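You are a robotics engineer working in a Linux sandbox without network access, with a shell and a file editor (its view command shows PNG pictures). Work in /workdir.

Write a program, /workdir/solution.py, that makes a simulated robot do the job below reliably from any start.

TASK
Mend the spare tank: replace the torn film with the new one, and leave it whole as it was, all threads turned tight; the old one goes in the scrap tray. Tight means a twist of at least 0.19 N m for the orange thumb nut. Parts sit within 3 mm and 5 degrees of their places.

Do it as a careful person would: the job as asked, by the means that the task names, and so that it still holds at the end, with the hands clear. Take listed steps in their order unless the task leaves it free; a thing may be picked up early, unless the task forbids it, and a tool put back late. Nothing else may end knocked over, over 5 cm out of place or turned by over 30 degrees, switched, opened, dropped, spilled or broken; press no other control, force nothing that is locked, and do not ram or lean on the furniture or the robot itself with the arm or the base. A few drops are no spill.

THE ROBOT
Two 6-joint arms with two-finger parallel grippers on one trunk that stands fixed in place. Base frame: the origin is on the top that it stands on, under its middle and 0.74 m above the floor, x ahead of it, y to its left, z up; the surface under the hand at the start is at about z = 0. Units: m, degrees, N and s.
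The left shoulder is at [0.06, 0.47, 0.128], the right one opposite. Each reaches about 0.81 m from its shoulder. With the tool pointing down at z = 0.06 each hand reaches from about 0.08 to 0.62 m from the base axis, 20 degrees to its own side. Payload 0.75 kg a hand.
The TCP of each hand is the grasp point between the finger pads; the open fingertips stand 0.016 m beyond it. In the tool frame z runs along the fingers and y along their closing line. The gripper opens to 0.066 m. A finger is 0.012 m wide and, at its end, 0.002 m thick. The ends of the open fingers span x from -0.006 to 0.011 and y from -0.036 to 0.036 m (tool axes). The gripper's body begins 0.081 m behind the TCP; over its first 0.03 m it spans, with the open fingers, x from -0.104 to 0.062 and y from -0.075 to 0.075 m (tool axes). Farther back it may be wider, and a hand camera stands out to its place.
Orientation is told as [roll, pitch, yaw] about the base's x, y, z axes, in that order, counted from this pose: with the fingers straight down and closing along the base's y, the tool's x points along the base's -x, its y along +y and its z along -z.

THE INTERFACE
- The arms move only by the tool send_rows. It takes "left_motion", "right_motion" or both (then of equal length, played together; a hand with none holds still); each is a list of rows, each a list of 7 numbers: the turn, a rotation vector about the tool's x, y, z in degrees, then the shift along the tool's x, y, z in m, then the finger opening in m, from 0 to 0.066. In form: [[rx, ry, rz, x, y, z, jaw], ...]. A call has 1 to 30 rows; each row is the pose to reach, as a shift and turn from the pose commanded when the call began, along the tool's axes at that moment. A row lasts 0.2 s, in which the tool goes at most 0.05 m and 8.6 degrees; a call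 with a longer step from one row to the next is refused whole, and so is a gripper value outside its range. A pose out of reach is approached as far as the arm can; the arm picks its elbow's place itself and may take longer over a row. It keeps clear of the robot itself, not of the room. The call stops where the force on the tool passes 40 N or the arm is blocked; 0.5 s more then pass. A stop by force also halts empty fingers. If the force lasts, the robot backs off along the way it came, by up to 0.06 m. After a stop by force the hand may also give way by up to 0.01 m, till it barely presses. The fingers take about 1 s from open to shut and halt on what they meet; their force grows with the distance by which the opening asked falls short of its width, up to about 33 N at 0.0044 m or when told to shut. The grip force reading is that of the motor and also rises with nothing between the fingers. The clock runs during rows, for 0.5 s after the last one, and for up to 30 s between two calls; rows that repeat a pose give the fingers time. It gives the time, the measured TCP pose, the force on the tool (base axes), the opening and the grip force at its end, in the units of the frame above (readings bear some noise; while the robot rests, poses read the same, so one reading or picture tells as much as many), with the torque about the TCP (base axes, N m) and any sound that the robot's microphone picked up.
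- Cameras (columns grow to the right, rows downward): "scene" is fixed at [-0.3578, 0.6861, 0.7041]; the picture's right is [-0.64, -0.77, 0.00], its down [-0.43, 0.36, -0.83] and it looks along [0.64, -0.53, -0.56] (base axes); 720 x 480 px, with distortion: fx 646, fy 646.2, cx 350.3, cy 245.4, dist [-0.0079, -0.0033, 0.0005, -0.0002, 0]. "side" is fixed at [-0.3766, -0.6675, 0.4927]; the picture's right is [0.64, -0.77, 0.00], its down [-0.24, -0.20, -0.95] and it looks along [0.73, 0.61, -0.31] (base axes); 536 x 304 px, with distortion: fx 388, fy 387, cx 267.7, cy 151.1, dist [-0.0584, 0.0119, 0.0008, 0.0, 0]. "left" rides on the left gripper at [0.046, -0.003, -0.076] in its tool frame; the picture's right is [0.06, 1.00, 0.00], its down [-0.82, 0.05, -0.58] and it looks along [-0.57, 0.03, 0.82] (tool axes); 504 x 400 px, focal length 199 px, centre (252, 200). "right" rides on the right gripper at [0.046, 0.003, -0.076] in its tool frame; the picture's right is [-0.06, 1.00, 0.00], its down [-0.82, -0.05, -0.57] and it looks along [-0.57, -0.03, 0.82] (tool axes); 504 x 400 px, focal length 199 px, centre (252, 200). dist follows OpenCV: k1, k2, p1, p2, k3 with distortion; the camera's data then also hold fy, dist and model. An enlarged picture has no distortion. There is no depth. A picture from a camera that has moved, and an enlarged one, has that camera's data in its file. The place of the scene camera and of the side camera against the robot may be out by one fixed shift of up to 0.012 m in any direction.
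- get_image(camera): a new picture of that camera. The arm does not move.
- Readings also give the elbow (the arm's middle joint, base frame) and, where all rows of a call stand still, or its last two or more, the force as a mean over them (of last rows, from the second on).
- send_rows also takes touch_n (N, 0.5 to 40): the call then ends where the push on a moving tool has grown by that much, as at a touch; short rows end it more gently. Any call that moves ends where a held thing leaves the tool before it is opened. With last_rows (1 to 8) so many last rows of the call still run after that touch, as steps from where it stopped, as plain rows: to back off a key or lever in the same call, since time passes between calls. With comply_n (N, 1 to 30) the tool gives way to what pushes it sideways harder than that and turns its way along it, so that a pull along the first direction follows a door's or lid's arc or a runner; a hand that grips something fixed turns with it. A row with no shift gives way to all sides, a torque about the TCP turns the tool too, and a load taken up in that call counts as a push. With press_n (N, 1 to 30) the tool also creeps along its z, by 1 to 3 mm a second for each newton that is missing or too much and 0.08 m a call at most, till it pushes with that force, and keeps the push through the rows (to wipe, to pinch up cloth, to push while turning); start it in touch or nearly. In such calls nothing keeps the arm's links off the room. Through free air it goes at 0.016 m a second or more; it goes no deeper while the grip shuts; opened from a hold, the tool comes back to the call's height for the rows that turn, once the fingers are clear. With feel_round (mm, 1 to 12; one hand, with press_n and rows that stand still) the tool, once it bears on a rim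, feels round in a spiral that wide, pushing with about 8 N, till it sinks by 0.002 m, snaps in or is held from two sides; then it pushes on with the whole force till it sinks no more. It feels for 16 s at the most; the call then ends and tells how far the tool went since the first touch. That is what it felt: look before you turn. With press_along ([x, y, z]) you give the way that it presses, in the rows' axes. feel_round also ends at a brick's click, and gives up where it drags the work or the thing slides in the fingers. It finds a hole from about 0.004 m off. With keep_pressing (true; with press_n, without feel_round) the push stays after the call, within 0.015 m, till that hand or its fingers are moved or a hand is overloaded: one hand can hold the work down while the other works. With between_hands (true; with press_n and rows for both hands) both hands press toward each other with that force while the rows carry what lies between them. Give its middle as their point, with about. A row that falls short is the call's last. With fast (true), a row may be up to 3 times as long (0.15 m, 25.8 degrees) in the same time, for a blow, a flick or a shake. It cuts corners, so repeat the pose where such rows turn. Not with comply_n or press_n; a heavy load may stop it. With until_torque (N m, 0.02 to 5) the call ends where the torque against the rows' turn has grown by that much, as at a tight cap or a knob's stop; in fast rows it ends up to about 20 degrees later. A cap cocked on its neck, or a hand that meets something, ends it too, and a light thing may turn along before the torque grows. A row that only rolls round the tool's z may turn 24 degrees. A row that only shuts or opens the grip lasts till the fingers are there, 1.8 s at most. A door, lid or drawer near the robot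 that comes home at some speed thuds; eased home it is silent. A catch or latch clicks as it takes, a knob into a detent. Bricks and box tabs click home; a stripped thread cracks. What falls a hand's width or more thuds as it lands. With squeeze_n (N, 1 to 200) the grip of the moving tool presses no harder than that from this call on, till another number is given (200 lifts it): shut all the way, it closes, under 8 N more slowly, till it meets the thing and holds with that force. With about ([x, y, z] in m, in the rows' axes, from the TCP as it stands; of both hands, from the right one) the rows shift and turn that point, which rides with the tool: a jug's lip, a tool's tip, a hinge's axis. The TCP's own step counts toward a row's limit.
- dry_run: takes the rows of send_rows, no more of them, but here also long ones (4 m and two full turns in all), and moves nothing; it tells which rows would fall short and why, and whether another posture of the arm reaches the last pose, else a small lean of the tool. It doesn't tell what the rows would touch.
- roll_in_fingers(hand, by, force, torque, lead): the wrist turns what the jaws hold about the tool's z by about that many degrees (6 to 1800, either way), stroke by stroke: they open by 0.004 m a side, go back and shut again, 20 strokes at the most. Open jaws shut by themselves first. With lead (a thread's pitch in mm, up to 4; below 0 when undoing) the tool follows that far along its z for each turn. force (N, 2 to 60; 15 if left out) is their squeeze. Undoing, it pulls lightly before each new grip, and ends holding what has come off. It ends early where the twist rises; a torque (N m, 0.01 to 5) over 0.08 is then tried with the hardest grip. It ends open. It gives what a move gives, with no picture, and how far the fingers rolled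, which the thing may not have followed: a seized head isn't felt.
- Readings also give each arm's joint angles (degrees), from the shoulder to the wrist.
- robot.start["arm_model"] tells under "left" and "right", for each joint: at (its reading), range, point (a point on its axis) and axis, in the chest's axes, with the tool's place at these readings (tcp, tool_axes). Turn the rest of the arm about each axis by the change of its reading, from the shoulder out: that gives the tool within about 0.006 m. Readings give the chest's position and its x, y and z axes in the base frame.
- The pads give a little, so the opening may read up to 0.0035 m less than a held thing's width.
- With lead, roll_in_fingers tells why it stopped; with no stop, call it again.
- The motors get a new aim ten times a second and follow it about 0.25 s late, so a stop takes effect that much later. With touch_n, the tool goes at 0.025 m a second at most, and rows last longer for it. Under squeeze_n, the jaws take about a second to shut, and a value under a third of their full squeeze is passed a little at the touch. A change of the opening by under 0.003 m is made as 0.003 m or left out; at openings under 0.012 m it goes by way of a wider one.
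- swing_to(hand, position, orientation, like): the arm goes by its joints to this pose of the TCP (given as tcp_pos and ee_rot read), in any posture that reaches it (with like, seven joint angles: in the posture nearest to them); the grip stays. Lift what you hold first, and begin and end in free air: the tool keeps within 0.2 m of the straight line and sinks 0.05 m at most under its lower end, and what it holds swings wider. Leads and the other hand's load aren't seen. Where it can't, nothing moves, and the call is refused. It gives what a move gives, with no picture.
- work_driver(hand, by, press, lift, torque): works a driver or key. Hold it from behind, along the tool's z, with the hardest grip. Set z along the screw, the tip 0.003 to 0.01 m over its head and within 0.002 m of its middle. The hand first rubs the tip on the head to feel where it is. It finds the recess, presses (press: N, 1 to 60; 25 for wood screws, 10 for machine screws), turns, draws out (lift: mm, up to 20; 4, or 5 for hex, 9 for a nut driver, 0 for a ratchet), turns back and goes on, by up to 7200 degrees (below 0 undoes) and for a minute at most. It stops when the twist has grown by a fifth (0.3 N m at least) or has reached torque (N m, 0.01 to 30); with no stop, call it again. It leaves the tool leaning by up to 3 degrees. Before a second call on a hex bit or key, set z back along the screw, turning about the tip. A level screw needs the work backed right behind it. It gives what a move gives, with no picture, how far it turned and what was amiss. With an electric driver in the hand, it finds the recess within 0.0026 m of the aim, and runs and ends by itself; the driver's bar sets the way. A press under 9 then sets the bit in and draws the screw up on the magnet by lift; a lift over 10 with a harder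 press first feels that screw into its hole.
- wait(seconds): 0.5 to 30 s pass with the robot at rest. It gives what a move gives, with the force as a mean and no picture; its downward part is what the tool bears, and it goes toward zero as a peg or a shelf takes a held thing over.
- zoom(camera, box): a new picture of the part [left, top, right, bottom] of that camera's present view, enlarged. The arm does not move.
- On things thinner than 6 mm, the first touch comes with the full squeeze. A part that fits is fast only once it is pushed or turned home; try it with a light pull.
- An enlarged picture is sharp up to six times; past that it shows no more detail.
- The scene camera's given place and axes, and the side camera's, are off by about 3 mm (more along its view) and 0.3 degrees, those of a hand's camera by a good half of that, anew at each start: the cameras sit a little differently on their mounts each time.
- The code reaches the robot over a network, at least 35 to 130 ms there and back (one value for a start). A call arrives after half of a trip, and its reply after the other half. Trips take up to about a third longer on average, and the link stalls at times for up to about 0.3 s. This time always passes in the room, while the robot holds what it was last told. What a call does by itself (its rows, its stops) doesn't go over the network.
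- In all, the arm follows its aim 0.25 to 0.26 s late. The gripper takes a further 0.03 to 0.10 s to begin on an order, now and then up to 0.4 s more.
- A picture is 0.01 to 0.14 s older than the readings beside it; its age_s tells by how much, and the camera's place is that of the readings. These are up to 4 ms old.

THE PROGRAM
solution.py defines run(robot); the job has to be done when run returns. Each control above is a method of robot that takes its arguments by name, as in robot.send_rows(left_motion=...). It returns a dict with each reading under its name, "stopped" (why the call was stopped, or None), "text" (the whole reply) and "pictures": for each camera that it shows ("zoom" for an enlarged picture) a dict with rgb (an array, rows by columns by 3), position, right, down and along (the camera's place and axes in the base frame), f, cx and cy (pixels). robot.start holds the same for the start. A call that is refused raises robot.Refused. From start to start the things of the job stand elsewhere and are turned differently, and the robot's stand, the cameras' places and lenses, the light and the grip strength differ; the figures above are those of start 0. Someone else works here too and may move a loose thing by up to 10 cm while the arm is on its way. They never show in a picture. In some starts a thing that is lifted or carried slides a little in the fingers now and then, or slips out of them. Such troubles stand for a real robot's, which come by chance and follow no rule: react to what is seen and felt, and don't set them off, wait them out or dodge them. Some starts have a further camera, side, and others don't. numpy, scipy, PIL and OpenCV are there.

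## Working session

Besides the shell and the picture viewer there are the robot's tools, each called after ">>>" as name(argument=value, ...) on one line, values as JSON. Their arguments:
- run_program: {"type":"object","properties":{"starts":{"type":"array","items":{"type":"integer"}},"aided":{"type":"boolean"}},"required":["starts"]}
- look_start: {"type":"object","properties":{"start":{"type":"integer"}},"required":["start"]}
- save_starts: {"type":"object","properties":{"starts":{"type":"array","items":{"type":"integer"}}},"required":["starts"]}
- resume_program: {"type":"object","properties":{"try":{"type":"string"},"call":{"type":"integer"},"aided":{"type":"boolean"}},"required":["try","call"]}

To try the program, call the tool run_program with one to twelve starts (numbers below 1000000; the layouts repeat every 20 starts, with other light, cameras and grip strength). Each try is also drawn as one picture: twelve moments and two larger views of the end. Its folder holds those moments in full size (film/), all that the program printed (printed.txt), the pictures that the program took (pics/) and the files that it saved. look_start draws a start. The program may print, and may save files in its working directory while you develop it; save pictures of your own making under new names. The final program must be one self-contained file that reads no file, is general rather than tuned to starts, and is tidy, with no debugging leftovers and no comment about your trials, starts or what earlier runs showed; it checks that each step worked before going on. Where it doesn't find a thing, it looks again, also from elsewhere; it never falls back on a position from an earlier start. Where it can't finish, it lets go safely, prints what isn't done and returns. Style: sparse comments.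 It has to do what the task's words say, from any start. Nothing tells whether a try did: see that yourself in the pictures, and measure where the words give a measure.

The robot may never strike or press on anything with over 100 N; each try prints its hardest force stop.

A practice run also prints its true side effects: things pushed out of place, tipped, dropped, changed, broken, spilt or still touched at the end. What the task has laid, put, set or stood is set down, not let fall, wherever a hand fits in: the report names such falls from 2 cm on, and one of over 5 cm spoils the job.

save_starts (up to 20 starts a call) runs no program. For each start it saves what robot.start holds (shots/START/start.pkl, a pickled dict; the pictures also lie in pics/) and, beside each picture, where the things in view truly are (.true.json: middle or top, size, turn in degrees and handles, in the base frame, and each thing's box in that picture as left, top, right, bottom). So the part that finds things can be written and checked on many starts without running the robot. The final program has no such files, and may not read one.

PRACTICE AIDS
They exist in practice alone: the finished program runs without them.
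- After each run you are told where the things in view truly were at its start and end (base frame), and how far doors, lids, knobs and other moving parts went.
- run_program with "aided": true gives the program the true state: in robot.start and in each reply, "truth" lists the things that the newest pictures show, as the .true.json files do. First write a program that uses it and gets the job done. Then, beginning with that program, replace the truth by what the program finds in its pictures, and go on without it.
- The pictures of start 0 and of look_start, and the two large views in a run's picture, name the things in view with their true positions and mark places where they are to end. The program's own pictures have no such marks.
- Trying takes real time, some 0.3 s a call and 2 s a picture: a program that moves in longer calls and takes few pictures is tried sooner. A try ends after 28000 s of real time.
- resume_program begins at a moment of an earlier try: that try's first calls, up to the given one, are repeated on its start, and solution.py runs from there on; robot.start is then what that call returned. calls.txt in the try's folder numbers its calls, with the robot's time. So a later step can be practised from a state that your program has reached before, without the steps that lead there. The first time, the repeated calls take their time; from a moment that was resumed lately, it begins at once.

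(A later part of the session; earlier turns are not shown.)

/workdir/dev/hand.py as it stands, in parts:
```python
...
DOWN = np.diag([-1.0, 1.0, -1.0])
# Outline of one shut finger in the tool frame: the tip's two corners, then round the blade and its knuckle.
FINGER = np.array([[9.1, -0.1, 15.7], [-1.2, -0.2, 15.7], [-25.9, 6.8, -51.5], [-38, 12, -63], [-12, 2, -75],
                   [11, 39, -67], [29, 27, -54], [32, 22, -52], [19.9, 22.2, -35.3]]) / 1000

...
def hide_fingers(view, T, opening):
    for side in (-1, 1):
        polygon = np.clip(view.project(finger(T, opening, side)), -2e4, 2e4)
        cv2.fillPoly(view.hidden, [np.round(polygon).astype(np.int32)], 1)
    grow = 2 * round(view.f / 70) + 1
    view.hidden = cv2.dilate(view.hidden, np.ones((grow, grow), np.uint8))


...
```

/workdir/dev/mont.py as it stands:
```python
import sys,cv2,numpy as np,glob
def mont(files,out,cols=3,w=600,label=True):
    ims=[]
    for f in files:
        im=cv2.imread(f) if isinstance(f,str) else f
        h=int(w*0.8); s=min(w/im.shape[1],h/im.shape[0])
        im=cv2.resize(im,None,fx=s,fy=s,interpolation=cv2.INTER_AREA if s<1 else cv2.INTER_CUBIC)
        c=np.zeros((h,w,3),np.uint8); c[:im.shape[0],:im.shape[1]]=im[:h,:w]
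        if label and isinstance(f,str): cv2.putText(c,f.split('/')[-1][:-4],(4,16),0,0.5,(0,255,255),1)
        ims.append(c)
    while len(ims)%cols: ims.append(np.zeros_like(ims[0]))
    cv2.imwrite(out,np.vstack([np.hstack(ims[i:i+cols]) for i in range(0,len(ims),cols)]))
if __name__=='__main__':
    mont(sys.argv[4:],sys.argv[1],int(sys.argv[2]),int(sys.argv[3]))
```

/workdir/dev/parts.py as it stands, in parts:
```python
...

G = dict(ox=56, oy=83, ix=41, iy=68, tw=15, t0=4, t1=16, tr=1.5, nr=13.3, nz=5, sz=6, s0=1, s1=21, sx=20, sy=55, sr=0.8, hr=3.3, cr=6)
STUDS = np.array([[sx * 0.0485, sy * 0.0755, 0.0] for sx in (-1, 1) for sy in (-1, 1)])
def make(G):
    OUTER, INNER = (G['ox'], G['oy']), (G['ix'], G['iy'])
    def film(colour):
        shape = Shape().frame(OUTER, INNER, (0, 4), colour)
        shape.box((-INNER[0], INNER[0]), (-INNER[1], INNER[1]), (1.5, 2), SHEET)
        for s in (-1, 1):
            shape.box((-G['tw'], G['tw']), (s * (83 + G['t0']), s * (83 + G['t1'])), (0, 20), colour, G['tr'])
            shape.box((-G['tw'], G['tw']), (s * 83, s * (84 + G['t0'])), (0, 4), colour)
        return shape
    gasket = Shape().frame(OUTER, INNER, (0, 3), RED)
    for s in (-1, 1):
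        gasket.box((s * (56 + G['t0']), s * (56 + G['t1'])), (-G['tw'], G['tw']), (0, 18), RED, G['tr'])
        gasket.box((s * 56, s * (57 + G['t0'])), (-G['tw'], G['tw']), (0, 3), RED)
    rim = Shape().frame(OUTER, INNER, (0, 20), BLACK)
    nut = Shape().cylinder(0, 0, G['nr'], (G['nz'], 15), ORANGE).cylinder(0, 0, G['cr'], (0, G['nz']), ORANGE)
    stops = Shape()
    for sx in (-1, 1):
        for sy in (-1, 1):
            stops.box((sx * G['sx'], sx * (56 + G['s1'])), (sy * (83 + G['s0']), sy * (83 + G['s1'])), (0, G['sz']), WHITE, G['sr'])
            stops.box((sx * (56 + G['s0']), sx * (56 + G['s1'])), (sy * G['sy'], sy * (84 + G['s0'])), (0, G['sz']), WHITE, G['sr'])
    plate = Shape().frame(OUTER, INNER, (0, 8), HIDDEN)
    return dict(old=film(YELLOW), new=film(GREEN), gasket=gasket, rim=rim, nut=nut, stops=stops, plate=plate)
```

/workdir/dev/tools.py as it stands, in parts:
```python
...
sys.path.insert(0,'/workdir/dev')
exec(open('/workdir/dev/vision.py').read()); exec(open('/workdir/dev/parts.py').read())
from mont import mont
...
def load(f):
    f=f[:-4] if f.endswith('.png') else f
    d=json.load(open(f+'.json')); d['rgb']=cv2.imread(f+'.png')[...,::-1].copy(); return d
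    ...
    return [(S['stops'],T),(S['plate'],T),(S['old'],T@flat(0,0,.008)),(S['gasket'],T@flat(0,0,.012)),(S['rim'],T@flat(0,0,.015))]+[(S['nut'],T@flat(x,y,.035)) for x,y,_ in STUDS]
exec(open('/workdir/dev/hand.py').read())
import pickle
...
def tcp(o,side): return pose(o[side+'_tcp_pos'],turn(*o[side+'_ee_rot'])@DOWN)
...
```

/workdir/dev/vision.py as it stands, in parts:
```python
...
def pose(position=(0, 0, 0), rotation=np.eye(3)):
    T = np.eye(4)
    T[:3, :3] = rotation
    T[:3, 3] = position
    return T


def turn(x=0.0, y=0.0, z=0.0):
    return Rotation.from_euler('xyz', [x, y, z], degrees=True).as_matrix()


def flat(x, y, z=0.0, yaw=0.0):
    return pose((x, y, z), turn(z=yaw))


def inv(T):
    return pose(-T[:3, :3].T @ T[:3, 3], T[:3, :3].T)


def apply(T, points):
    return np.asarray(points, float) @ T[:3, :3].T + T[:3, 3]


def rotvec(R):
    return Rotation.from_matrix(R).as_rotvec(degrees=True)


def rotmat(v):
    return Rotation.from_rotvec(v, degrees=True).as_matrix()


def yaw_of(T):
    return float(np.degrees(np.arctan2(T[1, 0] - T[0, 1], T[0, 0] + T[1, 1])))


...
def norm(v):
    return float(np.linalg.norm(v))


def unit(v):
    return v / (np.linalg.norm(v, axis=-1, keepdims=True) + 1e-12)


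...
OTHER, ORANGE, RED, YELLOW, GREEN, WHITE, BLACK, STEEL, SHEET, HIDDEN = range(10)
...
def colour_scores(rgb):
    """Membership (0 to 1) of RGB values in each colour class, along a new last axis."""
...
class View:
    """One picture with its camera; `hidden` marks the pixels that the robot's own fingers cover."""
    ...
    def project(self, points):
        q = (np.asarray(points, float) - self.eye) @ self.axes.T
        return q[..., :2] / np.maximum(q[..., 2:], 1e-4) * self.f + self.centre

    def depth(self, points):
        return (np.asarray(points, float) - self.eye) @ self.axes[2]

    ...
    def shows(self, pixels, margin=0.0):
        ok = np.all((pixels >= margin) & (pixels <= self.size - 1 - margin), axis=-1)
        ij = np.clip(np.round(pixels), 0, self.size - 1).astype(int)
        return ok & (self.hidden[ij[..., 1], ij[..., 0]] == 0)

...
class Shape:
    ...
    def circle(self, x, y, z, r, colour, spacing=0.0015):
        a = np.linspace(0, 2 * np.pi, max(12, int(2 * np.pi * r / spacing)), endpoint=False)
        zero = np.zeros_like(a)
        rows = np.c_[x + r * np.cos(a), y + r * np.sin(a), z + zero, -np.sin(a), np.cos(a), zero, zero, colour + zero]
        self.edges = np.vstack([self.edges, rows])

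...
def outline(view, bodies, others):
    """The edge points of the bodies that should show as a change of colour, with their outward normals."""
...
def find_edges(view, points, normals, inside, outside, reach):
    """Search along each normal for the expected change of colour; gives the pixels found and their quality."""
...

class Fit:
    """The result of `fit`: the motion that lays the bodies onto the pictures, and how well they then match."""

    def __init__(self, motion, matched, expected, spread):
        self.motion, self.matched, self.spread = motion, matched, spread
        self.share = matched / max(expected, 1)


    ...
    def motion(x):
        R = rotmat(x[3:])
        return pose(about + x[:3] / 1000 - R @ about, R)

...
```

View /tmp/a.png

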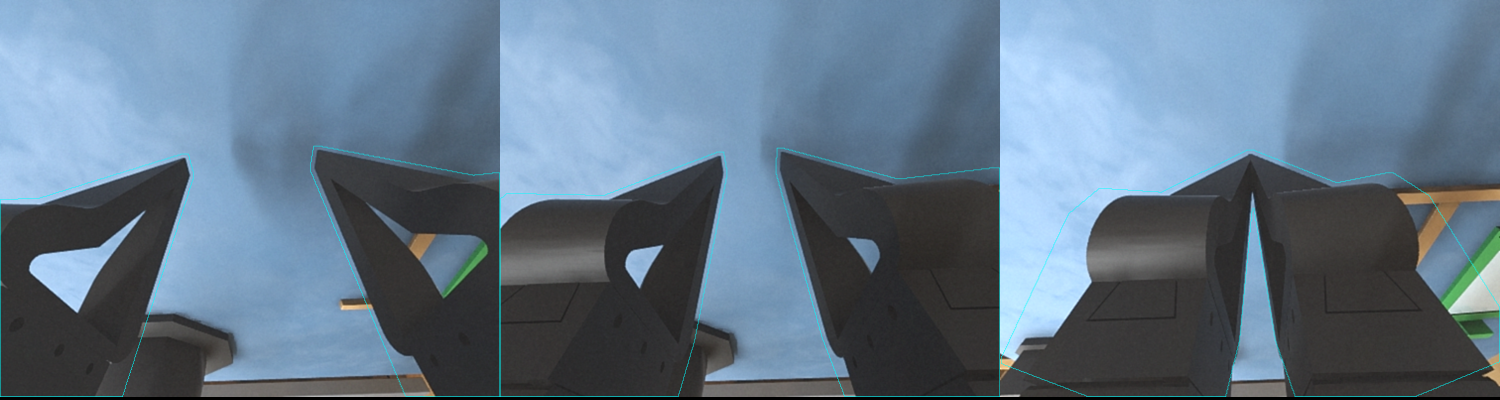

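View /tmp/b.png

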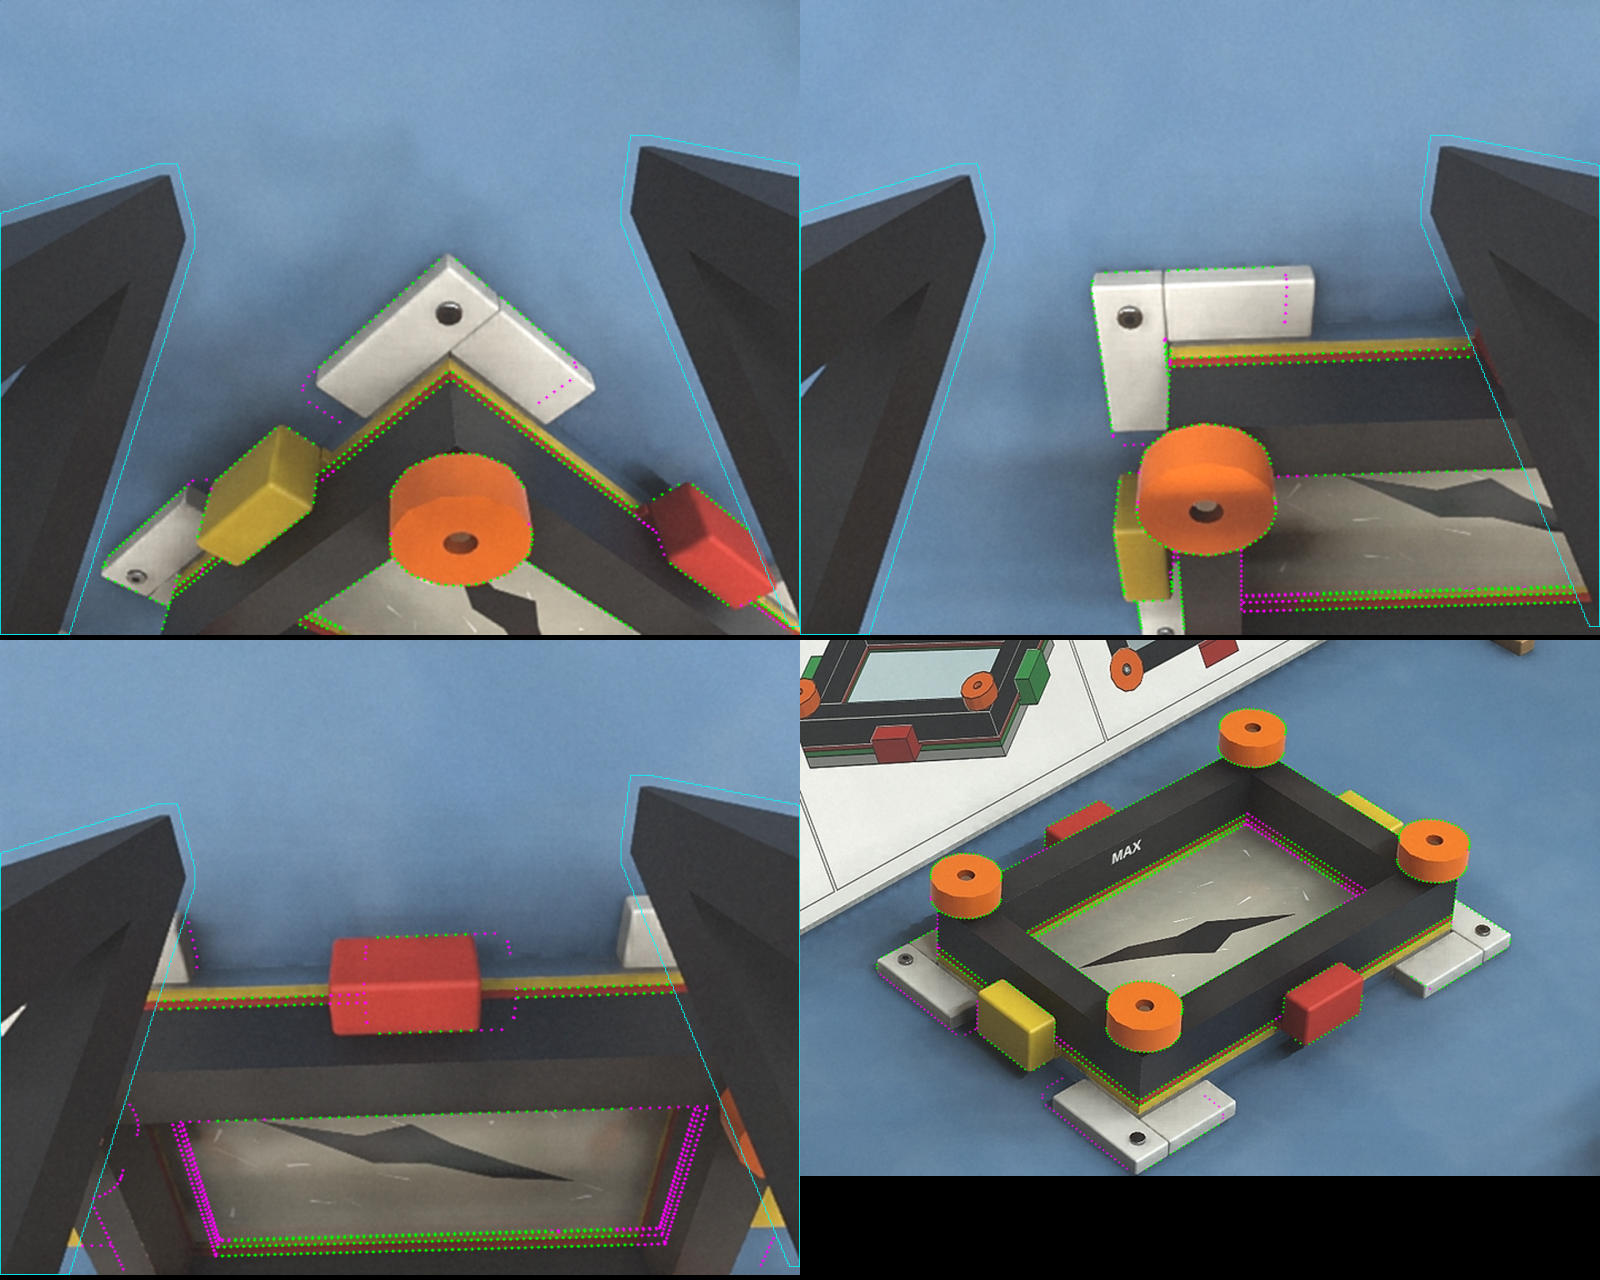

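```bash
cd /workdir; python3 - <<'E'
s=open('dev/vision.py').read()
s=s.replace('''class Fit:
''','''def search(views, bodies, others, motions, blur):
    """The one of the motions that best lays the bodies' outline on the pictures, to about `blur` (m)."""
    motions = np.array(motions)
    total = np.zeros(len(motions))
    for view in views:
        points, normals, inside, _ = outline(view, bodies, list(others))
        if len(points) < 6:
            continue
        pick = slice(None, None, 1 + len(points) // 500)
        points, normals, inside = points[pick], normals[pick], inside[pick]
        gap = max(1.0, blur * view.f / np.median(view.depth(points)))
        maps = cv2.GaussianBlur(colour_scores(view.smooth), (0, 0), gap)
        pixels = view.project(np.einsum('mij,nj->mni', motions[:, :3, :3], points) + motions[:, None, :3, 3])
        a, b = (np.clip(np.round(pixels + s * gap * normals), 0, view.size - 1).astype(int) for s in (-1, 1))
        change = maps[a[..., 1], a[..., 0], inside] - maps[b[..., 1], b[..., 0], inside]
        total += (change * view.shows(pixels) * np.where(inside >= BLACK, 0.3, 1.0)).sum(1)
    return motions[total.argmax()] if total.max() > 0 else np.eye(4)


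def shifts(about, span, step, yaws=(0.0,)):
    """Level motions about a point, on a grid."""
    grid = np.arange(-round(span / step), round(span / step) + 1) * step
    turns = [pose(about) @ flat(0, 0, 0, yaw) @ pose(-about) for yaw in yaws]
    return [pose((x, y, 0)) @ T for T in turns for x in grid for y in grid]


class Fit:
''')
open('dev/vision.py','w').write(s)
s=open('dev/parts.py').read()
s=s.replace("t0=4, t1=16, tr=1.5, nr=13.3, nz=5, sz=6, s0=1, s1=21, sx=20, sy=55, sr=0.8","t0=3, t1=16, tr=1.5, nr=13.3, nz=5, sz=7, s0=1, s1=17, s2=17, sx=26, sy=51, sr=1.5")
s=s.replace("(sy * (83 + G['s0']), sy * (83 + G['s1']))","(sy * (83 + G['s0']), sy * (83 + G['s2']))")
open('dev/parts.py','w').write(s)
s=open('dev/hand.py').read()
s=s.replace('''FINGER = np.array([[9.1, -0.1, 15.7], [-1.2, -0.2, 15.7], [-25.9, 6.8, -51.5], [-38, 12, -63], [-12, 2, -75],
                   [11, 39, -67], [29, 27, -54], [32, 22, -52], [19.9, 22.2, -35.3]]) / 1000''','''FINGER = np.array([[8.4, -0.1, 15.5], [-1.9, -0.2, 15.5], [-26.6, 6.8, -51.7], [-38, 12, -63], [-12, 2, -75],
                   [11, 39, -69], [29, 22, -54], [31, 18, -52], [19.2, 22.2, -35.5]]) / 1000''')
s=s.replace("grow = 2 * round(view.f / 70) + 1","grow = 2 * round(view.f / 90) + 1")
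open('dev/hand.py','w').write(s)
E
cat > dev/arm.py <<'E'


# ---------------------------------------------------------------- the arms

JOINTS = [0, 1, 3, 4, 5, 6]
WIDE = 0.066


class Chain:
    """An arm's kinematics in the base frame; joint angles in degrees."""

    def __init__(self, model, chest):
        self.at = np.array(model['at'])[JOINTS]
        self.range = np.array(model['range'])[JOINTS]
        self.points = apply(chest, np.array(model['point'])[JOINTS])
        self.axes = unit(np.array(model['axis'])[JOINTS]) @ chest[:3, :3].T
        self.tool = chest @ pose(model['tcp'], Rotation.from_matrix(np.array(model['tool_axes']).T).as_matrix())

    def forward(self, q):
        T, axes, points = np.eye(4), [], []
        for R, axis, point in zip(rotmat(self.axes * (q - self.at)[:, None]), self.axes, self.points):
            axes.append(T[:3, :3] @ axis)
            points.append(apply(T, point))
            T = T @ pose(point - R @ point, R)
        T = T @ self.tool
        return T, np.c_[np.cross(axes, T[:3, 3] - np.array(points)) * np.pi / 180, axes].T

    def inverse(self, goal, q):
        q = np.array(q, float)
        for _ in range(40):
            T, J = self.forward(q)
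            error = np.r_[goal[:3, 3] - T[:3, 3], rotvec(goal[:3, :3] @ T[:3, :3].T)]
            step = np.linalg.lstsq(J, error, rcond=None)[0]
            q += step / max(1.0, np.abs(step).max() / 15)
            if np.abs(step).max() < 1e-3:
                break
        return q


def between(A, B, step, angle):
    """Poses from A (left out) to B, no farther apart than step and angle; the yaw goes the way the wrist can."""
    spin = tool_yaw(B) - tool_yaw(A)
    lean = rotvec(A[:3, :3].T @ turn(z=-spin) @ B[:3, :3])
    shift = B[:3, 3] - A[:3, 3]
    n = max(1, int(np.ceil(max(norm(shift) / step, (abs(spin) + norm(lean)) / angle))))
    return [pose(A[:3, 3] + shift * t, turn(z=spin * t) @ A[:3, :3] @ rotmat(lean * t)) for t in np.arange(1, n + 1) / n]


def tool_yaw(T):
    return yaw_of(T[:3, :3] @ DOWN)


def down(x, y, z, yaw=0.0):
    return pose((x, y, z), turn(z=yaw) @ DOWN)


class Arm:
    """One arm. Each joint trails its command by a dead band, which every motion here takes up first."""

    def __init__(self, robot, side):
        self.robot, self.side = robot, side
        start = robot.start
        chest = pose(start['chest position'], Rotation.from_matrix(np.array(start['chest axes']).T).as_matrix())
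        self.chain = Chain(start['arm_model'][side], chest)
        self.band = np.array([0.3, 0.65, 0.55, 0.45, 0.2, 0.25])
        self.slack = np.zeros(6)
        self.read(start)
        self.jaw = min(self.opening, WIDE)
        s = 1 if side == 'right' else -1
        axes = np.array([[-0.0595 * s, 0.9982, 0], [-0.8165, -0.0487 * s, -0.575], [-0.574, -0.034 * s, 0.818]])
        self.mount = pose((0.046, 0.003 * s, -0.076), Rotation.from_matrix(axes.T).as_matrix())

    def read(self, reply):
        self.reply = reply
        self.T = pose(reply[self.side + '_tcp_pos'], turn(*reply[self.side + '_ee_rot']) @ DOWN)
        self.q = self.chain.inverse(self.T, np.array(reply[self.side + '_joint angles'])[JOINTS])
        self.opening = reply[self.side + '_opening']
        self.force = np.array(reply[self.side + '_ft_force'])
        return reply

    def follow(self, path, jaw=None, **options):
        """Go through the poses, one a row; gives why the motion was stopped, or None."""
        self.jaw = self.jaw if jaw is None else float(np.clip(jaw, 0, WIDE))
        for first in range(0, len(path), 30):
            q0, slack0 = self.q.copy(), self.slack.copy()
            origin = inv(self.chain.forward(q0 + slack0)[0])
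            q, anchor, slack, rows = q0, q0.copy(), slack0.copy(), []
            for T in path[first:first + 30]:
                q = self.chain.inverse(T, q)
                moves = np.abs(q - anchor) > 0.02
                slack[moves] = (np.sign(q - anchor) * self.band)[moves]
                anchor[moves] = q[moves]
                row = origin @ self.chain.forward(q + slack)[0]
                rows.append([*map(float, rotvec(row[:3, :3])), *map(float, row[:3, 3]), self.jaw])
            reply = self.read(self.robot.send_rows(**{self.side + '_motion': rows}, **options))
            if reply['stopped']:
                self.slack = slack
                return reply['stopped']
            moved = self.q - q0
            left = np.clip(q + slack - self.q, -self.band, self.band)
            self.slack = np.where((np.abs(moved) > 0.06) & (moved * slack > 0), slack, left)
        return None

    def move(self, goal, jaw=None, step=0.03, **options):
        path = between(self.T, goal, step, 5.5)
        return self.follow(path, jaw, **options)

    def miss(self, goal, point=(0, 0, 0)):
        return norm(apply(goal, point) - apply(self.T, point)), norm(rotvec(goal[:3, :3].T @ self.T[:3, :3]))

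    def settle(self, goal, within=0.0005, jaw=None, tries=5, step=0.03):
        """Move through free air until the readings agree with the goal."""
        for _ in range(tries):
            stopped = self.move(goal, jaw, step)
            distance, angle = self.miss(goal)
            if stopped or (distance < within and angle < 400 * within):
                return not stopped
        return False

    def grip(self, jaw, **options):
        self.jaw = float(jaw)
        return self.read(self.robot.send_rows(**{self.side + '_motion': [[0, 0, 0, 0, 0, 0, self.jaw]] * 2}, **options))

    def roll(self, by, **options):
        self.read(self.robot.roll_in_fingers(hand=self.side, by=by, **options))
        self.slack = np.zeros(6)
        return self.reply

    def picture(self, box=None):
        if box is None:
            view = View(self.robot.get_image(camera=self.side)['pictures'][self.side])
        else:
            view = View(self.robot.zoom(camera=self.side, box=[int(v) for v in box])['pictures']['zoom'])
        camera = self.T @ self.mount
        view.eye, view.axes = camera[:3, 3], camera[:3, :3].T
        return view

    def look(self, box=None):
        view = self.picture(box)
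        hide_fingers(view, self.T, self.opening)
        return view

    def calibrate(self):
        """Find how the camera sits on its mount, from the open fingertips in its picture."""
        view = self.picture((140, 110, 364, 288))
        result = fit([view], [(self.opening, self.T)], reaches=(5, 3, 1, 1), sure_of=(3, 3, 3, 0.2, 0.2, 0.2),
                     edges=finger_edges)
        if result.share > 0.8:
            self.mount = inv(self.T) @ inv(result.motion) @ self.T @ self.mount
        return result.share > 0.8
E
cat > dev/debug.py <<'E'


# ======== development hooks ========
import pickle, os, time, traceback
np.set_printoptions(precision=4, suppress=True, linewidth=170)
_LOG = []
_state = dict(n=0, fits=0, t=0)
def L(*a):
    with open('log.txt', 'a') as f: print('[%d %.0fs]' % (_state['n'], _state['t']), *a, file=f)
def P6(T): return '(%.1f %.1f %.1f | %.2f %.2f %.2f)' % (*(T[:3, 3] * 1000), *Rotation.from_matrix(T[:3, :3] if T[2, 2] > 0 else T[:3, :3] @ DOWN).as_euler('xyz', degrees=True))
def draw(view, bodies, others=(), s=1.5, edges=None):
    im = cv2.resize(np.clip(view.rgb * 1.2, 0, 255).astype(np.uint8)[..., ::-1], None, fx=s, fy=s, interpolation=cv2.INTER_CUBIC)
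    cs, _ = cv2.findContours(cv2.resize(view.hidden, None, fx=s, fy=s, interpolation=cv2.INTER_NEAREST), cv2.RETR_LIST, cv2.CHAIN_APPROX_NONE)
    cv2.drawContours(im, cs, -1, (255, 255, 0), 1)
    if not bodies: return im
    P, N, a, b = (edges or outline)(view, bodies, list(others))
    if len(P) == 0: return im
    px = view.project(P); seen, q = find_edges(view, P, N, a, b, 2)
    for p, e, qq in zip(px, seen, q):
        cv2.circle(im, tuple(((p + .5) * s * 16 - 8).astype(int)), 14, (0, 255, 0) if qq > .25 and norm(p - e) < 1 else (255, 0, 255), -1, cv2.LINE_AA, 4)
    return im
_fit = fit
def fit(views, bodies, others=(), **kw):
    r = _fit(views, bodies, others, **kw)
    _state['fits'] += 1
    import inspect
    who = '<'.join(f.function for f in inspect.stack()[1:4])
    name = 'f%03d_%04d' % (_state['fits'], _state['n'])
    L('fit', name, who, 'pose', P6(r.motion @ bodies[0][1]), 'n', r.matched, 'share %.2f' % r.share, 'sd', r.spread.round(2))
    if DRAW:
        ims = [draw(v, [(s, r.motion @ T) for s, T in bodies], others, edges=kw.get('edges')) for v in views]
        h = max(i.shape[0] for i in ims)
        cv2.imwrite(name + '.jpg', np.hstack([cv2.copyMakeBorder(i, 0, h - i.shape[0], 0, 0, cv2.BORDER_CONSTANT) for i in ims]))
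    return r
DRAW = True
class _Spy:
    def __init__(self, robot): self._r = robot; self.start = robot.start; self.Refused = robot.Refused
    def __getattr__(self, name):
        f = getattr(self._r, name)
        def call(**kw):
            _state['n'] += 1
            try: o = f(**kw)
            except self._r.Refused as e:
                L('REFUSED', name, str(e)[:300]); raise
            _state['t'] = o.get('time_s', _state['t']); _state['truth'] = o.get('truth', _state.get('truth'))
            rec = {k: v for k, v in o.items() if k not in ('pictures', 'text')}
            _LOG.append((name, kw, rec))
            if name in ('get_image', 'zoom'): return o
            side = kw.get('hand') or ('left' if 'left_motion' in kw else 'right')
            extra = [l for l in o['text'].split('\n') if not l.startswith(('left', 'right', 'chest', 'time_s'))]
            opts = {k: v for k, v in kw.items() if not k.endswith('_motion') and k != 'hand'}
            if side + '_tcp_pos' in o:
                L(name[:4], side[0], len(kw.get(side + '_motion', [])), opts or '', (np.array(o[side + '_tcp_pos']) * 1000).round(1), o[side + '_ee_rot'], 'F', o[side + '_ft_force'], 'Tz', o[side + '_wrist_torque'][2], 'op %.1f' % (o[side + '_opening'] * 1000), o[side + '_grip_force'], o['stopped'] or '', ' | '.join(extra))
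            else: L(name, o['text'][:300])
            return o
        return call
def truth(name): return [t for t in _state['truth'] if t['name'] == name]
def ptruth(*names):
    for n in names: L('TRUTH', n, [(t['centre'], t['yaw'], t['tilt']) for t in truth(n)])
_run = run
def run(robot):
    _state['truth'] = robot.start.get('truth')
    t0 = time.time()
    try: _run(_Spy(robot))
    except Exception:
        L(traceback.format_exc()); raise
    finally:
        L('real time %.0f, cpu %.0f' % (time.time() - t0, time.process_time()))
        pickle.dump((_LOG, {k: v for k, v in robot.start.items() if k != 'pictures'}), open('log.pkl', 'wb'))
E
cat > dev/build.sh <<'E'
#!/bin/bash
# build.sh main.py : dev build with hooks
cd /workdir/dev; cat vision.py parts.py hand.py arm.py "$@" debug.py > ../solution.py; python3 -m py_compile ../solution.py
E
chmod +x dev/build.sh
cat > dev/exp1.py <<'E'

S=make(G)
def whole(T,nuts=range(4)):
    return [(S['plate'],T),(S['stops'],T),(S['old'],T@flat(0,0,.008)),(S['gasket'],T@flat(0,0,.012)),(S['rim'],T@flat(0,0,.015))]+[(S['nut'],T@flat(*STUDS[i,:2],.035)) for i in nuts]
def track(a,T,nuts=range(4),box=None):
    v=[a.look(box)]
    T=search(v,whole(T,nuts),[],shifts(T[:3,3],.012,.0015),.0015)@T
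    return fit(v,whole(T,nuts),reaches=(4,2,1,1)).motion@T,v
def run(robot):
    c=truth('steel bottom plate')[0]['centre']; T=flat(c[0],c[1])
    Lf,a=Arm(robot,'left'),Arm(robot,'right')
    Lf.move(down(.2,.33,.25))
    a.move(down(.2,-.15,.2)); a.calibrate(); L(P6(a.mount))
    for yaw in (-60,0,90,45):
        a.settle(down(*apply(T,STUDS[0])[:2],.1,yaw)); T,v=track(a,T); L('stud',apply(T,STUDS[0]+[0,0,.05]))
    N=T@flat(*STUDS[0,:2],.035)
    a.settle(N@down(0,0,.04,45),jaw=.045); T,v=track(a,T); N=T@flat(*STUDS[0,:2],.035)
    a.settle(N@down(0,0,.019,45),step=.005); T,v=track(a,T); N=T@flat(*STUDS[0,:2],.035)
    L('rel',P6(inv(N)@a.T))
    a.look((190,120,315,220))
    for k in range(3):
        a.roll(-360,lead=-1.0,force=40)
        T,v=track(a,T,[1,2,3]); v=[a.look((190,120,315,220))]
        N=fit(v,[(S['nut'],N)],whole(T,[1,2,3]),sure_of=(2,2,3,.1,.1,.1)).motion@N
        L('nut in tank',P6(inv(T)@N),'tool in nut',P6(inv(N)@a.T)); ptruth('orange thumb nut')
E
dev/build.sh exp1.py
```

```text
(no output)
```

>>> run_program(starts=[0], aided=true)

```text
start 0: the program ran to its end; ended at 145 s after 49 calls; force stops 0; side effects: none; picture: runs/004_start0/film.png
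truly, at the start (base frame, m): new film middle [0.47, -0.322, 0.01], turned 95.0 degrees; red gasket middle [0.24, 0.06, 0.021], turned -90.0 degrees; black tank rim middle [0.24, 0.06, 0.025], turned -90.0 degrees; orange thumb nut middle [0.191, 0.136, 0.042], turned -90.0 degrees; orange thumb nut middle [0.192, -0.015, 0.042], turned -90.0 degrees; orange thumb nut middle [0.288, 0.136, 0.042], turned -90.0 degrees; orange thumb nut middle [0.289, -0.015, 0.042], turned -90.0 degrees; torn film middle [0.24, 0.06, 0.018], turned -90.0 degrees; scrap top [0.365, 0.43, 0.004], turned -90.0 degrees; leaflet middle [0.449, 0.053, 0.133], turned -87.0 degrees; steel bottom plate middle [0.24, 0.06, 0.024], turned -90.0 degrees; wooden rest middle [0.35, -0.28, 0.004], turned -90.0 degrees; scrap tray middle [0.365, 0.43, 0.015], turned -90.0 degrees
truly, at the end (base frame, m): new film middle [0.47, -0.322, 0.01], turned 95.0 degrees; red gasket middle [0.24, 0.06, 0.021], turned -90.0 degrees; black tank rim middle [0.24, 0.06, 0.025], turned -90.0 degrees; orange thumb nut middle [0.191, 0.135, 0.042], turned -90.0 degrees; orange thumb nut middle [0.191, -0.016, 0.045], turned -93.0 degrees; orange thumb nut middle [0.288, 0.135, 0.042], turned -90.0 degrees; orange thumb nut middle [0.288, -0.016, 0.042], turned -90.0 degrees; torn film middle [0.24, 0.06, 0.018], turned -90.0 degrees; scrap top [0.365, 0.43, 0.004], turned -90.0 degrees; steel bottom plate middle [0.24, 0.06, 0.024], turned -90.0 degrees; leaflet middle [0.449, 0.053, 0.133], turned -87.0 degrees; wooden rest middle [0.35, -0.28, 0.004], turned -90.0 degrees; scrap tray middle [0.365, 0.43, 0.015], turned -90.0 degrees
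```

```bash
cd /workdir; cut -c1-330 runs/004*/log.txt
```

```text
[1 2s] send l 7  [198.6 331.  249.8] [-0.2, -0.5, -0.1] F [0.1, -1.9, 1.0] Tz 0.05 op 66.1 0.1  
[2 4s] send r 5  [ 199.1 -151.   200. ] [0.0, -0.7, 0.3] F [1.4, 2.7, 1.4] Tz 0.0 op 66.1 0.1  
[3 4s] fit f001_0003 calibrate<run<run pose (199.8 -150.0 198.0 | -0.04 -0.67 0.45) n 162 share 0.90 sd [0.05 0.06 0.09 0.14 0.17 0.11]
[3 4s] (46.7 2.1 -78.0 | -35.13 0.04 93.56)
[4 7s] send r 12  [191.1 -14.9  98.4] [-0.7, 0.3, -60.2] F [-0.8, -3.1, -0.4] Tz 0.07 op 66.1 0.0  
[5 8s] send r 1  [193.2 -15.7  97. ] [0.3, -0.6, -60.3] F [1.0, 3.0, -0.2] Tz 0.04 op 66.1 0.0  
[6 8s] send r 1  [190.4 -15.1 101.5] [-0.4, -0.1, -59.8] F [0.5, -0.5, -1.3] Tz -0.04 op 66.1 0.1  
[7 9s] send r 1  [192.8 -15.6  98.9] [0.1, 0.0, -59.9] F [1.4, 3.4, -0.9] Tz 0.0 op 66.1 0.1  
[8 10s] send r 1  [189.5 -15.3 101.3] [-0.3, 0.2, -60.4] F [0.5, 1.4, -1.0] Tz 0.02 op 66.1 0.1  
[9 10s] fit f002_0009 track<run<run pose (243.7 53.5 -3.2 | -0.93 0.21 -1.48) n 366 share 0.47 sd [0.16 0.14 0.24 0.24 0.2  0.1 ]
[9 10s] stud [ 0.1934 -0.0199  0.0482]
[10 14s] send r 12  [196.3 -21.2  99.6] [0.1, -0.8, 0.2] F [0.9, 3.3, -0.3] Tz -0.04 op 66.1 0.0  
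[11 14s] send r 1  [190.9 -20.7 100.5] [0.1, 0.7, -0.1] F [-0.8, -3.2, -0.6] Tz 0.02 op 66.1 0.0  
[12 15s] send r 1  [196.1 -19.2 101.5] [0.0, -0.6, 0.2] F [-0.3, -3.6, -0.4] Tz 0.0 op 66.1 0.0  
[13 16s] send r 1  [190.6 -21.4  97. ] [0.1, 0.5, -0.3] F [1.0, 3.1, -0.2] Tz 0.03 op 66.1 0.1  
[14 17s] send r 1  [194.6 -21.9 102.2] [-0.3, -0.3, 0.3] F [-0.9, -2.8, -0.7] Tz 0.0 op 66.1 0.0  
[15 17s] fit f003_0015 track<run<run pose (243.5 54.4 -3.2 | -0.84 0.17 -1.44) n 628 share 0.59 sd [0.1  0.09 0.15 0.12 0.15 0.06]
[15 17s] stud [ 0.1932 -0.0191  0.048 ]
[16 22s] send r 17  [191.2 -19.3 100.5] [0.4, -0.1, 89.6] F [-1.0, -3.0, -0.7] Tz -0.02 op 66.1 0.1  
[17 22s] send r 1  [196.2 -20.7  98.5] [-0.5, 0.1, 90.8] F [-0.3, 0.0, 0.8] Tz -0.01 op 66.1 0.0  
[18 23s] send r 1  [190.8 -19.2 100.1] [0.4, 0.0, 89.5] F [0.8, 0.6, -1.4] Tz 0.05 op 66.1 0.1  
[19 24s] send r 1  [193.9 -19.9  98.7] [-0.4, -0.1, 90.0] F [0.3, 4.4, -0.5] Tz -0.06 op 66.1 0.1  
[20 25s] send r 1  [191.7 -19.4 102.1] [0.6, 0.0, 90.2] F [-1.7, -3.1, 0.0] Tz -0.01 op 66.1 0.1  
[21 25s] fit f004_0021 track<run<run pose (243.1 55.1 -2.3 | -0.83 0.10 -1.34) n 735 share 0.59 sd [0.1  0.11 0.16 0.09 0.15 0.06]
[21 25s] stud [ 0.193  -0.0185  0.0489]
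[22 28s] send r 9  [195.8 -18.6  99.3] [-0.6, -0.5, 45.2] F [0.6, -3.2, -0.3] Tz 0.02 op 66.1 0.2  
[23 29s] send r 1  [189.6 -20.  100.7] [0.5, 0.3, 44.5] F [2.4, 2.4, 0.5] Tz 0.05 op 66.1 0.1  
[24 30s] send r 1  [194.9 -18.1 101.8] [-0.4, -0.3, 45.0] F [-1.3, -2.4, -0.5] Tz -0.03 op 66.1 0.0  
[25 30s] send r 1  [190.6 -19.2  97.6] [0.6, 0.5, 45.1] F [0.6, 4.0, -0.4] Tz -0.05 op 66.1 0.0  
[26 31s] send r 1  [195.5 -20.3 100.5] [-0.8, -0.5, 45.0] F [0.6, 0.7, -1.0] Tz 0.04 op 66.1 0.1  
[27 31s] fit f005_0027 track<run<run pose (243.8 55.3 -2.8 | -0.71 0.16 -1.39) n 571 share 0.48 sd [0.16 0.13 0.21 0.12 0.19 0.08]
[27 31s] stud [ 0.1936 -0.0183  0.0483]
[28 33s] send r 1  [191.1 -16.7  74.7] [0.4, 1.0, 43.6] F [0.2, 0.4, 1.0] Tz 0.03 op 45.1 0.2  
[29 34s] send r 1  [196.  -18.9  72.7] [-0.9, 0.3, 43.8] F [0.4, -0.1, 1.7] Tz 0.0 op 45.1 0.0  
[30 35s] send r 1  [192.4 -17.3  73.9] [-0.2, 0.9, 43.3] F [0.2, -1.6, 0.2] Tz 0.06 op 45.1 0.1  
[31 36s] send r 1  [194.9 -18.3  72.2] [-0.8, 0.4, 43.8] F [1.2, 3.0, -0.4] Tz -0.03 op 45.1 0.1  
[32 37s] send r 1  [191.7 -18.2  73.1] [0.0, 1.1, 43.6] F [-0.1, 0.6, -0.9] Tz 0.01 op 45.1 0.1  
[33 37s] fit f006_0033 track<run<run pose (244.4 55.3 -2.8 | -0.84 0.05 -1.42) n 410 share 0.43 sd [0.16 0.13 0.2  0.13 0.18 0.08]
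[34 39s] send r 5  [196.  -18.2  54.2] [-0.5, 0.1, 43.6] F [0.9, 0.6, 0.4] Tz 0.02 op 45.1 0.0  
[35 40s] send r 1  [193.3 -17.8  52.2] [-0.3, 0.8, 43.2] F [-1.3, -2.2, -0.1] Tz 0.01 op 45.1 0.2  
[36 40s] send r 1  [195.5 -19.4  50.8] [-1.3, 0.4, 44.0] F [0.4, 3.2, -0.2] Tz -0.02 op 45.1 0.0  
[37 41s] send r 1  [191.5 -16.6  53.9] [0.0, 1.0, 43.6] F [-0.6, 0.1, -0.5] Tz -0.06 op 45.1 0.2  
[38 42s] send r 1  [196.6 -18.2  51.7] [-0.9, 0.1, 43.5] F [0.6, 3.1, -1.4] Tz 0.0 op 45.1 0.1  
[39 42s] fit f007_0039 track<run<run pose (244.5 55.9 -2.3 | -0.74 0.05 -1.49) n 374 share 0.39 sd [0.14 0.12 0.16 0.11 0.16 0.08]
[39 42s] rel (2.5 -0.5 18.0 | -0.41 -0.45 44.99)
[41 75s] roll r 0 {'by': -360, 'lead': -1.0, 'force': 40} [192.3 -19.7  49.7] [0.9, 0.3, -138.2] F [-0.4, 1.3, 1.8] Tz 0.01 op 39.2 0.1  fingers rolled: -360.0 | strokes: 4
[42 75s] fit f008_0042 track<run<run pose (243.3 54.8 -2.2 | -0.31 0.23 -1.27) n 122 share 0.19 sd [0.18 0.15 0.34 0.28 0.38 0.09]
[43 75s] fit f009_0043 run<run<<module> pose (193.2 -19.5 34.3 | -0.73 0.04 -1.49) n 47 share 0.84 sd [0.12 0.13 0.3  0.1  0.1  0.1 ]
[43 75s] nut in tank (-48.6 -75.6 35.9 | -0.43 -0.19 -0.22) tool in nut (-0.9 -0.4 15.4 | 0.40 0.84 -136.71)
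[43 75s] TRUTH orange thumb nut [([0.191, 0.135, 0.042], -90.0, 0), ([0.192, -0.016, 0.043], -91.0, 0), ([0.288, 0.135, 0.042], -90.0, 0), ([0.289, -0.016, 0.042], -90.0, 0)]
[44 109s] roll r 0 {'by': -360, 'lead': -1.0, 'force': 40} [194.5 -17.6  52.4] [0.9, 0.3, -139.1] F [-0.5, 1.7, 0.9] Tz 0.02 op 39.2 0.0  fingers rolled: -360.0 | strokes: 3
[45 109s] fit f010_0045 track<run<run pose (243.0 54.7 -1.9 | -0.16 0.27 -1.38) n 125 share 0.18 sd [0.18 0.14 0.32 0.23 0.35 0.08]
[46 109s] fit f011_0046 run<run<<module> pose (192.7 -19.7 35.4 | -0.73 0.05 -1.49) n 44 share 0.76 sd [0.12 0.15 0.31 0.1  0.1  0.1 ]
[46 109s] nut in tank (-48.7 -75.6 36.9 | -0.58 -0.22 -0.11) tool in nut (1.8 1.9 17.1 | 0.39 0.83 -137.61)
[46 109s] TRUTH orange thumb nut [([0.191, 0.135, 0.042], -90.0, 0), ([0.191, -0.016, 0.044], -93.0, 0), ([0.288, 0.135, 0.042], -90.0, 0), ([0.288, -0.016, 0.042], -90.0, 0)]
[47 144s] roll r 0 {'by': -360, 'lead': -1.0, 'force': 40} [194.9 -17.2  51. ] [0.5, 0.0, -140.0] F [-0.1, 0.5, 0.1] Tz -0.01 op 38.9 0.1  fingers rolled: -360.0 | strokes: 3
[48 144s] fit f012_0048 track<run<run pose (243.0 54.9 -1.9 | -0.18 0.19 -1.40) n 122 share 0.17 sd [0.16 0.13 0.3  0.25 0.34 0.08]
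[49 144s] fit f013_0049 run<run<<module> pose (192.5 -19.4 36.3 | -0.73 0.05 -1.49) n 38 share 0.67 sd [0.13 0.16 0.33 0.1  0.1  0.1 ]
[49 144s] nut in tank (-48.8 -75.6 37.8 | -0.55 -0.15 -0.09) tool in nut (2.3 2.1 14.7 | -0.02 0.52 -138.51)
[49 144s] TRUTH orange thumb nut [([0.191, 0.135, 0.042], -90.0, 0), ([0.191, -0.016, 0.045], -93.0, 0), ([0.288, 0.135, 0.042], -90.0, 0), ([0.288, -0.016, 0.042], -90.0, 0)]
[49 144s] real time 197, cpu 3
```

```bash
cd /workdir; cat >> dev/tools.py <<'E'
exec(open('/workdir/dev/arm.py').read())
E
cat > dev/t7.py <<'E'
from tools import *
np.set_printoptions(precision=2,formatter={'float':lambda x:'%6.2f'%x})
log,st=pickle.load(open(sys.argv[1]+'/log.pkl','rb')); side='right'
ch=Chain(st['arm_model'][side],pose(st['chest position']))
C=tcp(st,side); q=np.array(st[side+'_joint angles'])[JOINTS]; qc0=q
for name,kw,o in log:
    if name=='roll_in_fingers': break
    if side+'_motion' not in kw: continue
    r=kw[side+'_motion'][-1]; C=C@pose(r[3:6],rotmat(r[:3]))
    q1=ch.inverse(tcp(o,side),np.array(o[side+'_joint angles'])[JOINTS]); qc=ch.inverse(C,q1)
    print('%2d'%len(kw[side+'_motion']),'dcmd',np.clip(qc-qc0,-99,99),'dq',np.clip(q1-q,-99,99),'lag',qc-q1); q=q1; qc0=qc
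E
python3 dev/t7.py runs/004_start0
```

```text
 5 dcmd [ 13.77 -23.13  32.47  -0.51 -11.02  14.17] dq [ 13.91 -22.90  32.41  -0.70 -11.17  14.13] lag [ -0.14  -0.23   0.06   0.20   0.15   0.04]
12 dcmd [  7.21  28.67 -20.16   1.58  -8.15  67.35] dq [  6.83  27.82 -19.26   1.36  -8.03  67.08] lag [  0.24   0.62  -0.84   0.42   0.02   0.31]
 1 dcmd [  0.23  -1.67   1.39  -1.62  -0.22   0.20] dq [  0.29  -0.03   0.32  -1.38  -0.39   0.74] lag [  0.18  -1.02   0.23   0.18   0.19  -0.23]
 1 dcmd [ -0.68  -0.33  -1.15   1.56   0.59  -1.02] dq [ -0.01  -0.16  -0.63   0.87   0.94  -0.72] lag [ -0.49  -1.19  -0.29   0.87  -0.16  -0.52]
 1 dcmd [ -0.05  -0.18   1.69  -1.11  -1.17   0.69] dq [ -0.18  -0.13   0.72  -0.28  -1.02  -0.01] lag [ -0.36  -1.24   0.67   0.04  -0.31   0.19]
 1 dcmd [  0.72  -0.06  -1.23   0.96   0.66   0.21] dq [  0.22  -0.14  -0.24   0.43   0.53   0.61] lag [  0.15  -1.16  -0.31   0.57  -0.18  -0.21]
12 dcmd [ -1.09  -0.75   2.58  -1.25  -1.17 -61.30] dq [ -0.54  -0.90   1.79  -1.12  -1.25 -60.86] lag [ -0.40  -1.01   0.48   0.44  -0.10  -0.65]
 1 dcmd [  0.67   1.41  -1.38   1.65   0.89   0.58] dq [  0.04   0.04  -0.24   1.49   0.63  -0.04] lag [  0.23   0.36  -0.66   0.61   0.16  -0.02]
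 1 dcmd [  0.02   0.08  -0.04  -1.62  -0.56   0.11] dq [ -0.01   0.33  -0.73  -1.32   0.13   0.02] lag [  0.27   0.12   0.03   0.30  -0.52   0.07]
 1 dcmd [  0.03  -1.54   1.78   1.50  -0.26   0.07] dq [  0.11  -0.33   1.43   1.12  -0.88   0.32] lag [  0.20  -1.09   0.39   0.68   0.10  -0.18]
 1 dcmd [ -0.66   1.40  -1.84  -1.43   1.00  -0.73] dq [ -0.11  -0.04  -0.97  -0.91   1.16  -0.47] lag [ -0.36   0.34  -0.49   0.17  -0.07  -0.44]
17 dcmd [  0.71   0.29  -0.05   1.23  -0.41 -89.68] dq [  0.17   0.28  -0.12   0.76  -0.32 -89.32] lag [  0.18   0.35  -0.42   0.64  -0.17  -0.80]
 1 dcmd [ -0.66   0.03   1.16  -1.33  -0.41  -0.35] dq [ -0.24   0.07   0.28  -0.95  -0.42  -1.20] lag [ -0.24   0.30   0.46   0.26  -0.15   0.05]
 1 dcmd [  0.76  -1.35  -1.33   1.40   0.72   1.36] dq [  0.30   0.01  -0.33   0.92   0.49   1.37] lag [  0.21  -1.06  -0.53   0.74   0.08   0.04]
 1 dcmd [ -0.72  -0.06   1.23  -1.29  -0.58  -1.03] dq [ -0.07  -0.10   0.45  -0.77  -0.66  -0.38] lag [ -0.44  -1.02   0.25   0.21   0.16  -0.61]
 1 dcmd [ -0.05   1.33  -1.41   1.26   0.89  -0.13] dq [ -0.12   0.06  -0.76   0.96   1.09  -0.56] lag [ -0.36   0.26  -0.40   0.51  -0.03  -0.18]
 9 dcmd [  0.70   0.11   0.28  -1.46  -0.94  45.95] dq [  0.11   0.29   0.09  -1.35  -0.71  45.45] lag [  0.23   0.08  -0.21   0.39  -0.26   0.32]
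 1 dcmd [ -0.01  -1.51   1.10   1.69   0.57  -0.01] dq [  0.10  -0.56   0.62   1.39   0.11   0.45] lag [  0.12  -0.87   0.27   0.69   0.20  -0.14]
 1 dcmd [ -0.70   1.66  -1.55  -1.50   0.06  -0.95] dq [ -0.10   0.53  -1.07  -1.11   0.45  -0.32] lag [ -0.49   0.26  -0.20   0.31  -0.19  -0.77]
 1 dcmd [ -0.02  -1.48   1.75   1.42  -0.78  -0.16] dq [ -0.07  -0.08   0.95   1.30  -0.65  -0.50] lag [ -0.44  -1.15   0.59   0.42  -0.32  -0.44]
 1 dcmd [  0.66  -0.11  -1.39  -1.70   0.65   0.87] dq [  0.11  -0.23  -0.20  -1.77   0.22   0.67] lag [  0.11  -1.04  -0.60   0.49   0.10  -0.24]
 1 dcmd [ -0.61   3.71   2.57   1.86  -3.48   1.03] dq [ -0.12   2.37   1.25   1.86  -2.90   0.76] lag [ -0.38   0.31   0.72   0.49  -0.48   0.04]
 1 dcmd [  0.62   0.02   0.25  -1.82  -0.22   0.30] dq [ -0.02   0.02   0.38  -1.55  -0.35   0.26] lag [  0.26   0.32   0.59   0.22  -0.35   0.09]
 1 dcmd [  0.03   0.00  -1.23   1.54   0.54   0.04] dq [  0.09   0.13  -0.47   0.96   0.50   0.29] lag [  0.21   0.19  -0.17   0.80  -0.31  -0.16]
 1 dcmd [ -0.65  -1.42   1.43  -1.21  -0.77  -0.75] dq [  0.00  -0.03   0.39  -0.82  -0.49  -0.24] lag [ -0.45  -1.21   0.88   0.40  -0.59  -0.67]
 1 dcmd [ -0.06  -0.11  -1.14   1.40   0.54  -0.01] dq [ -0.07  -0.07  -0.06   1.10   0.34  -0.21] lag [ -0.44  -1.24  -0.20   0.70  -0.39  -0.48]
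 5 dcmd [  0.04   2.84   2.74  -1.66  -3.71   0.80] dq [ -0.11   1.11   1.97  -0.99  -3.70   0.22] lag [ -0.30   0.49   0.56   0.03  -0.40   0.10]
 1 dcmd [  0.72   0.36  -1.34   1.13   0.77   0.07] dq [  0.10   0.40  -0.26   0.57   0.37   0.30] lag [  0.32   0.45  -0.52   0.59  -0.00  -0.13]
 1 dcmd [  0.02  -1.34   1.14  -1.23  -0.02  -0.73] dq [  0.14   0.03   0.24  -1.15  -0.12  -0.23] lag [  0.19  -0.92   0.38   0.51   0.09  -0.63]
 1 dcmd [ -0.74  -0.06  -1.30   1.73   0.12   0.00] dq [ -0.04  -0.02  -0.61   1.53   0.50  -0.20] lag [ -0.50  -0.96  -0.32   0.71  -0.29  -0.43]
 1 dcmd [ -0.08  -0.03   1.48  -1.62  -0.79   0.71] dq [ -0.13  -0.07   0.57  -1.32  -0.83   0.45] lag [ -0.45  -0.93   0.60   0.41  -0.25  -0.17]
```

```bash
cd /workdir; cat > dev/exp2.py <<'E'

def run(robot):
    a=Arm(robot,'right'); ch=a.chain
    Arm(robot,'left').move(down(.2,.33,.25))
    st=dict(C=a.T.copy()); out=[]
    def send(qs,tag):
        rows=[]
        for q in qs:
            r=inv(st['C'])@ch.forward(q)[0]; rows.append([*map(float,rotvec(r[:3,:3])),*map(float,r[:3,3]),.066])
        q0=a.q; a.read(robot.send_rows(right_motion=rows)); st['C']=ch.forward(qs[-1])[0]
        out.append((tag,qs[-1],q0,a.q))
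    qc=ch.inverse(down(.2,-.05,.12,0),a.q)
    send(np.linspace(a.q,qc,12)[1:],'0'); q=qc
    rng=np.random.default_rng(0)
    for n in (2,5,10):
        for k in range(10):
            sg=np.where(np.abs(q-qc)>.1,-np.sign(q-qc),rng.choice([-1,1],6))
            g=qc+sg*rng.uniform(.7,1.2,6)*[.6,1.1,1,.6,.6,.6]
            send(np.linspace(q,g,n+1)[1:],'ramp%d'%n); q=g
    for per,n in ((1,10),(2,16)):
      for k in range(8):
        g=qc+rng.uniform(-1,1,6)
        A=np.array([.5,1.,.9,.5,.45,.5])
        send([g+A*(1-(i+1)/n)*(-1)**(i//per) for i in range(n)],'dither%d'%per); q=g
    for sg in (1,-1):
        for k in range(14):
            g=q+sg*np.array([.08,.16,.14,.08,.08,.08]); send(np.linspace(q,g,3)[1:],'step'); q=g
    pickle.dump(out,open('out.pkl','wb'))
E
dev/build.sh exp2.py
```

```text
(no output)
```

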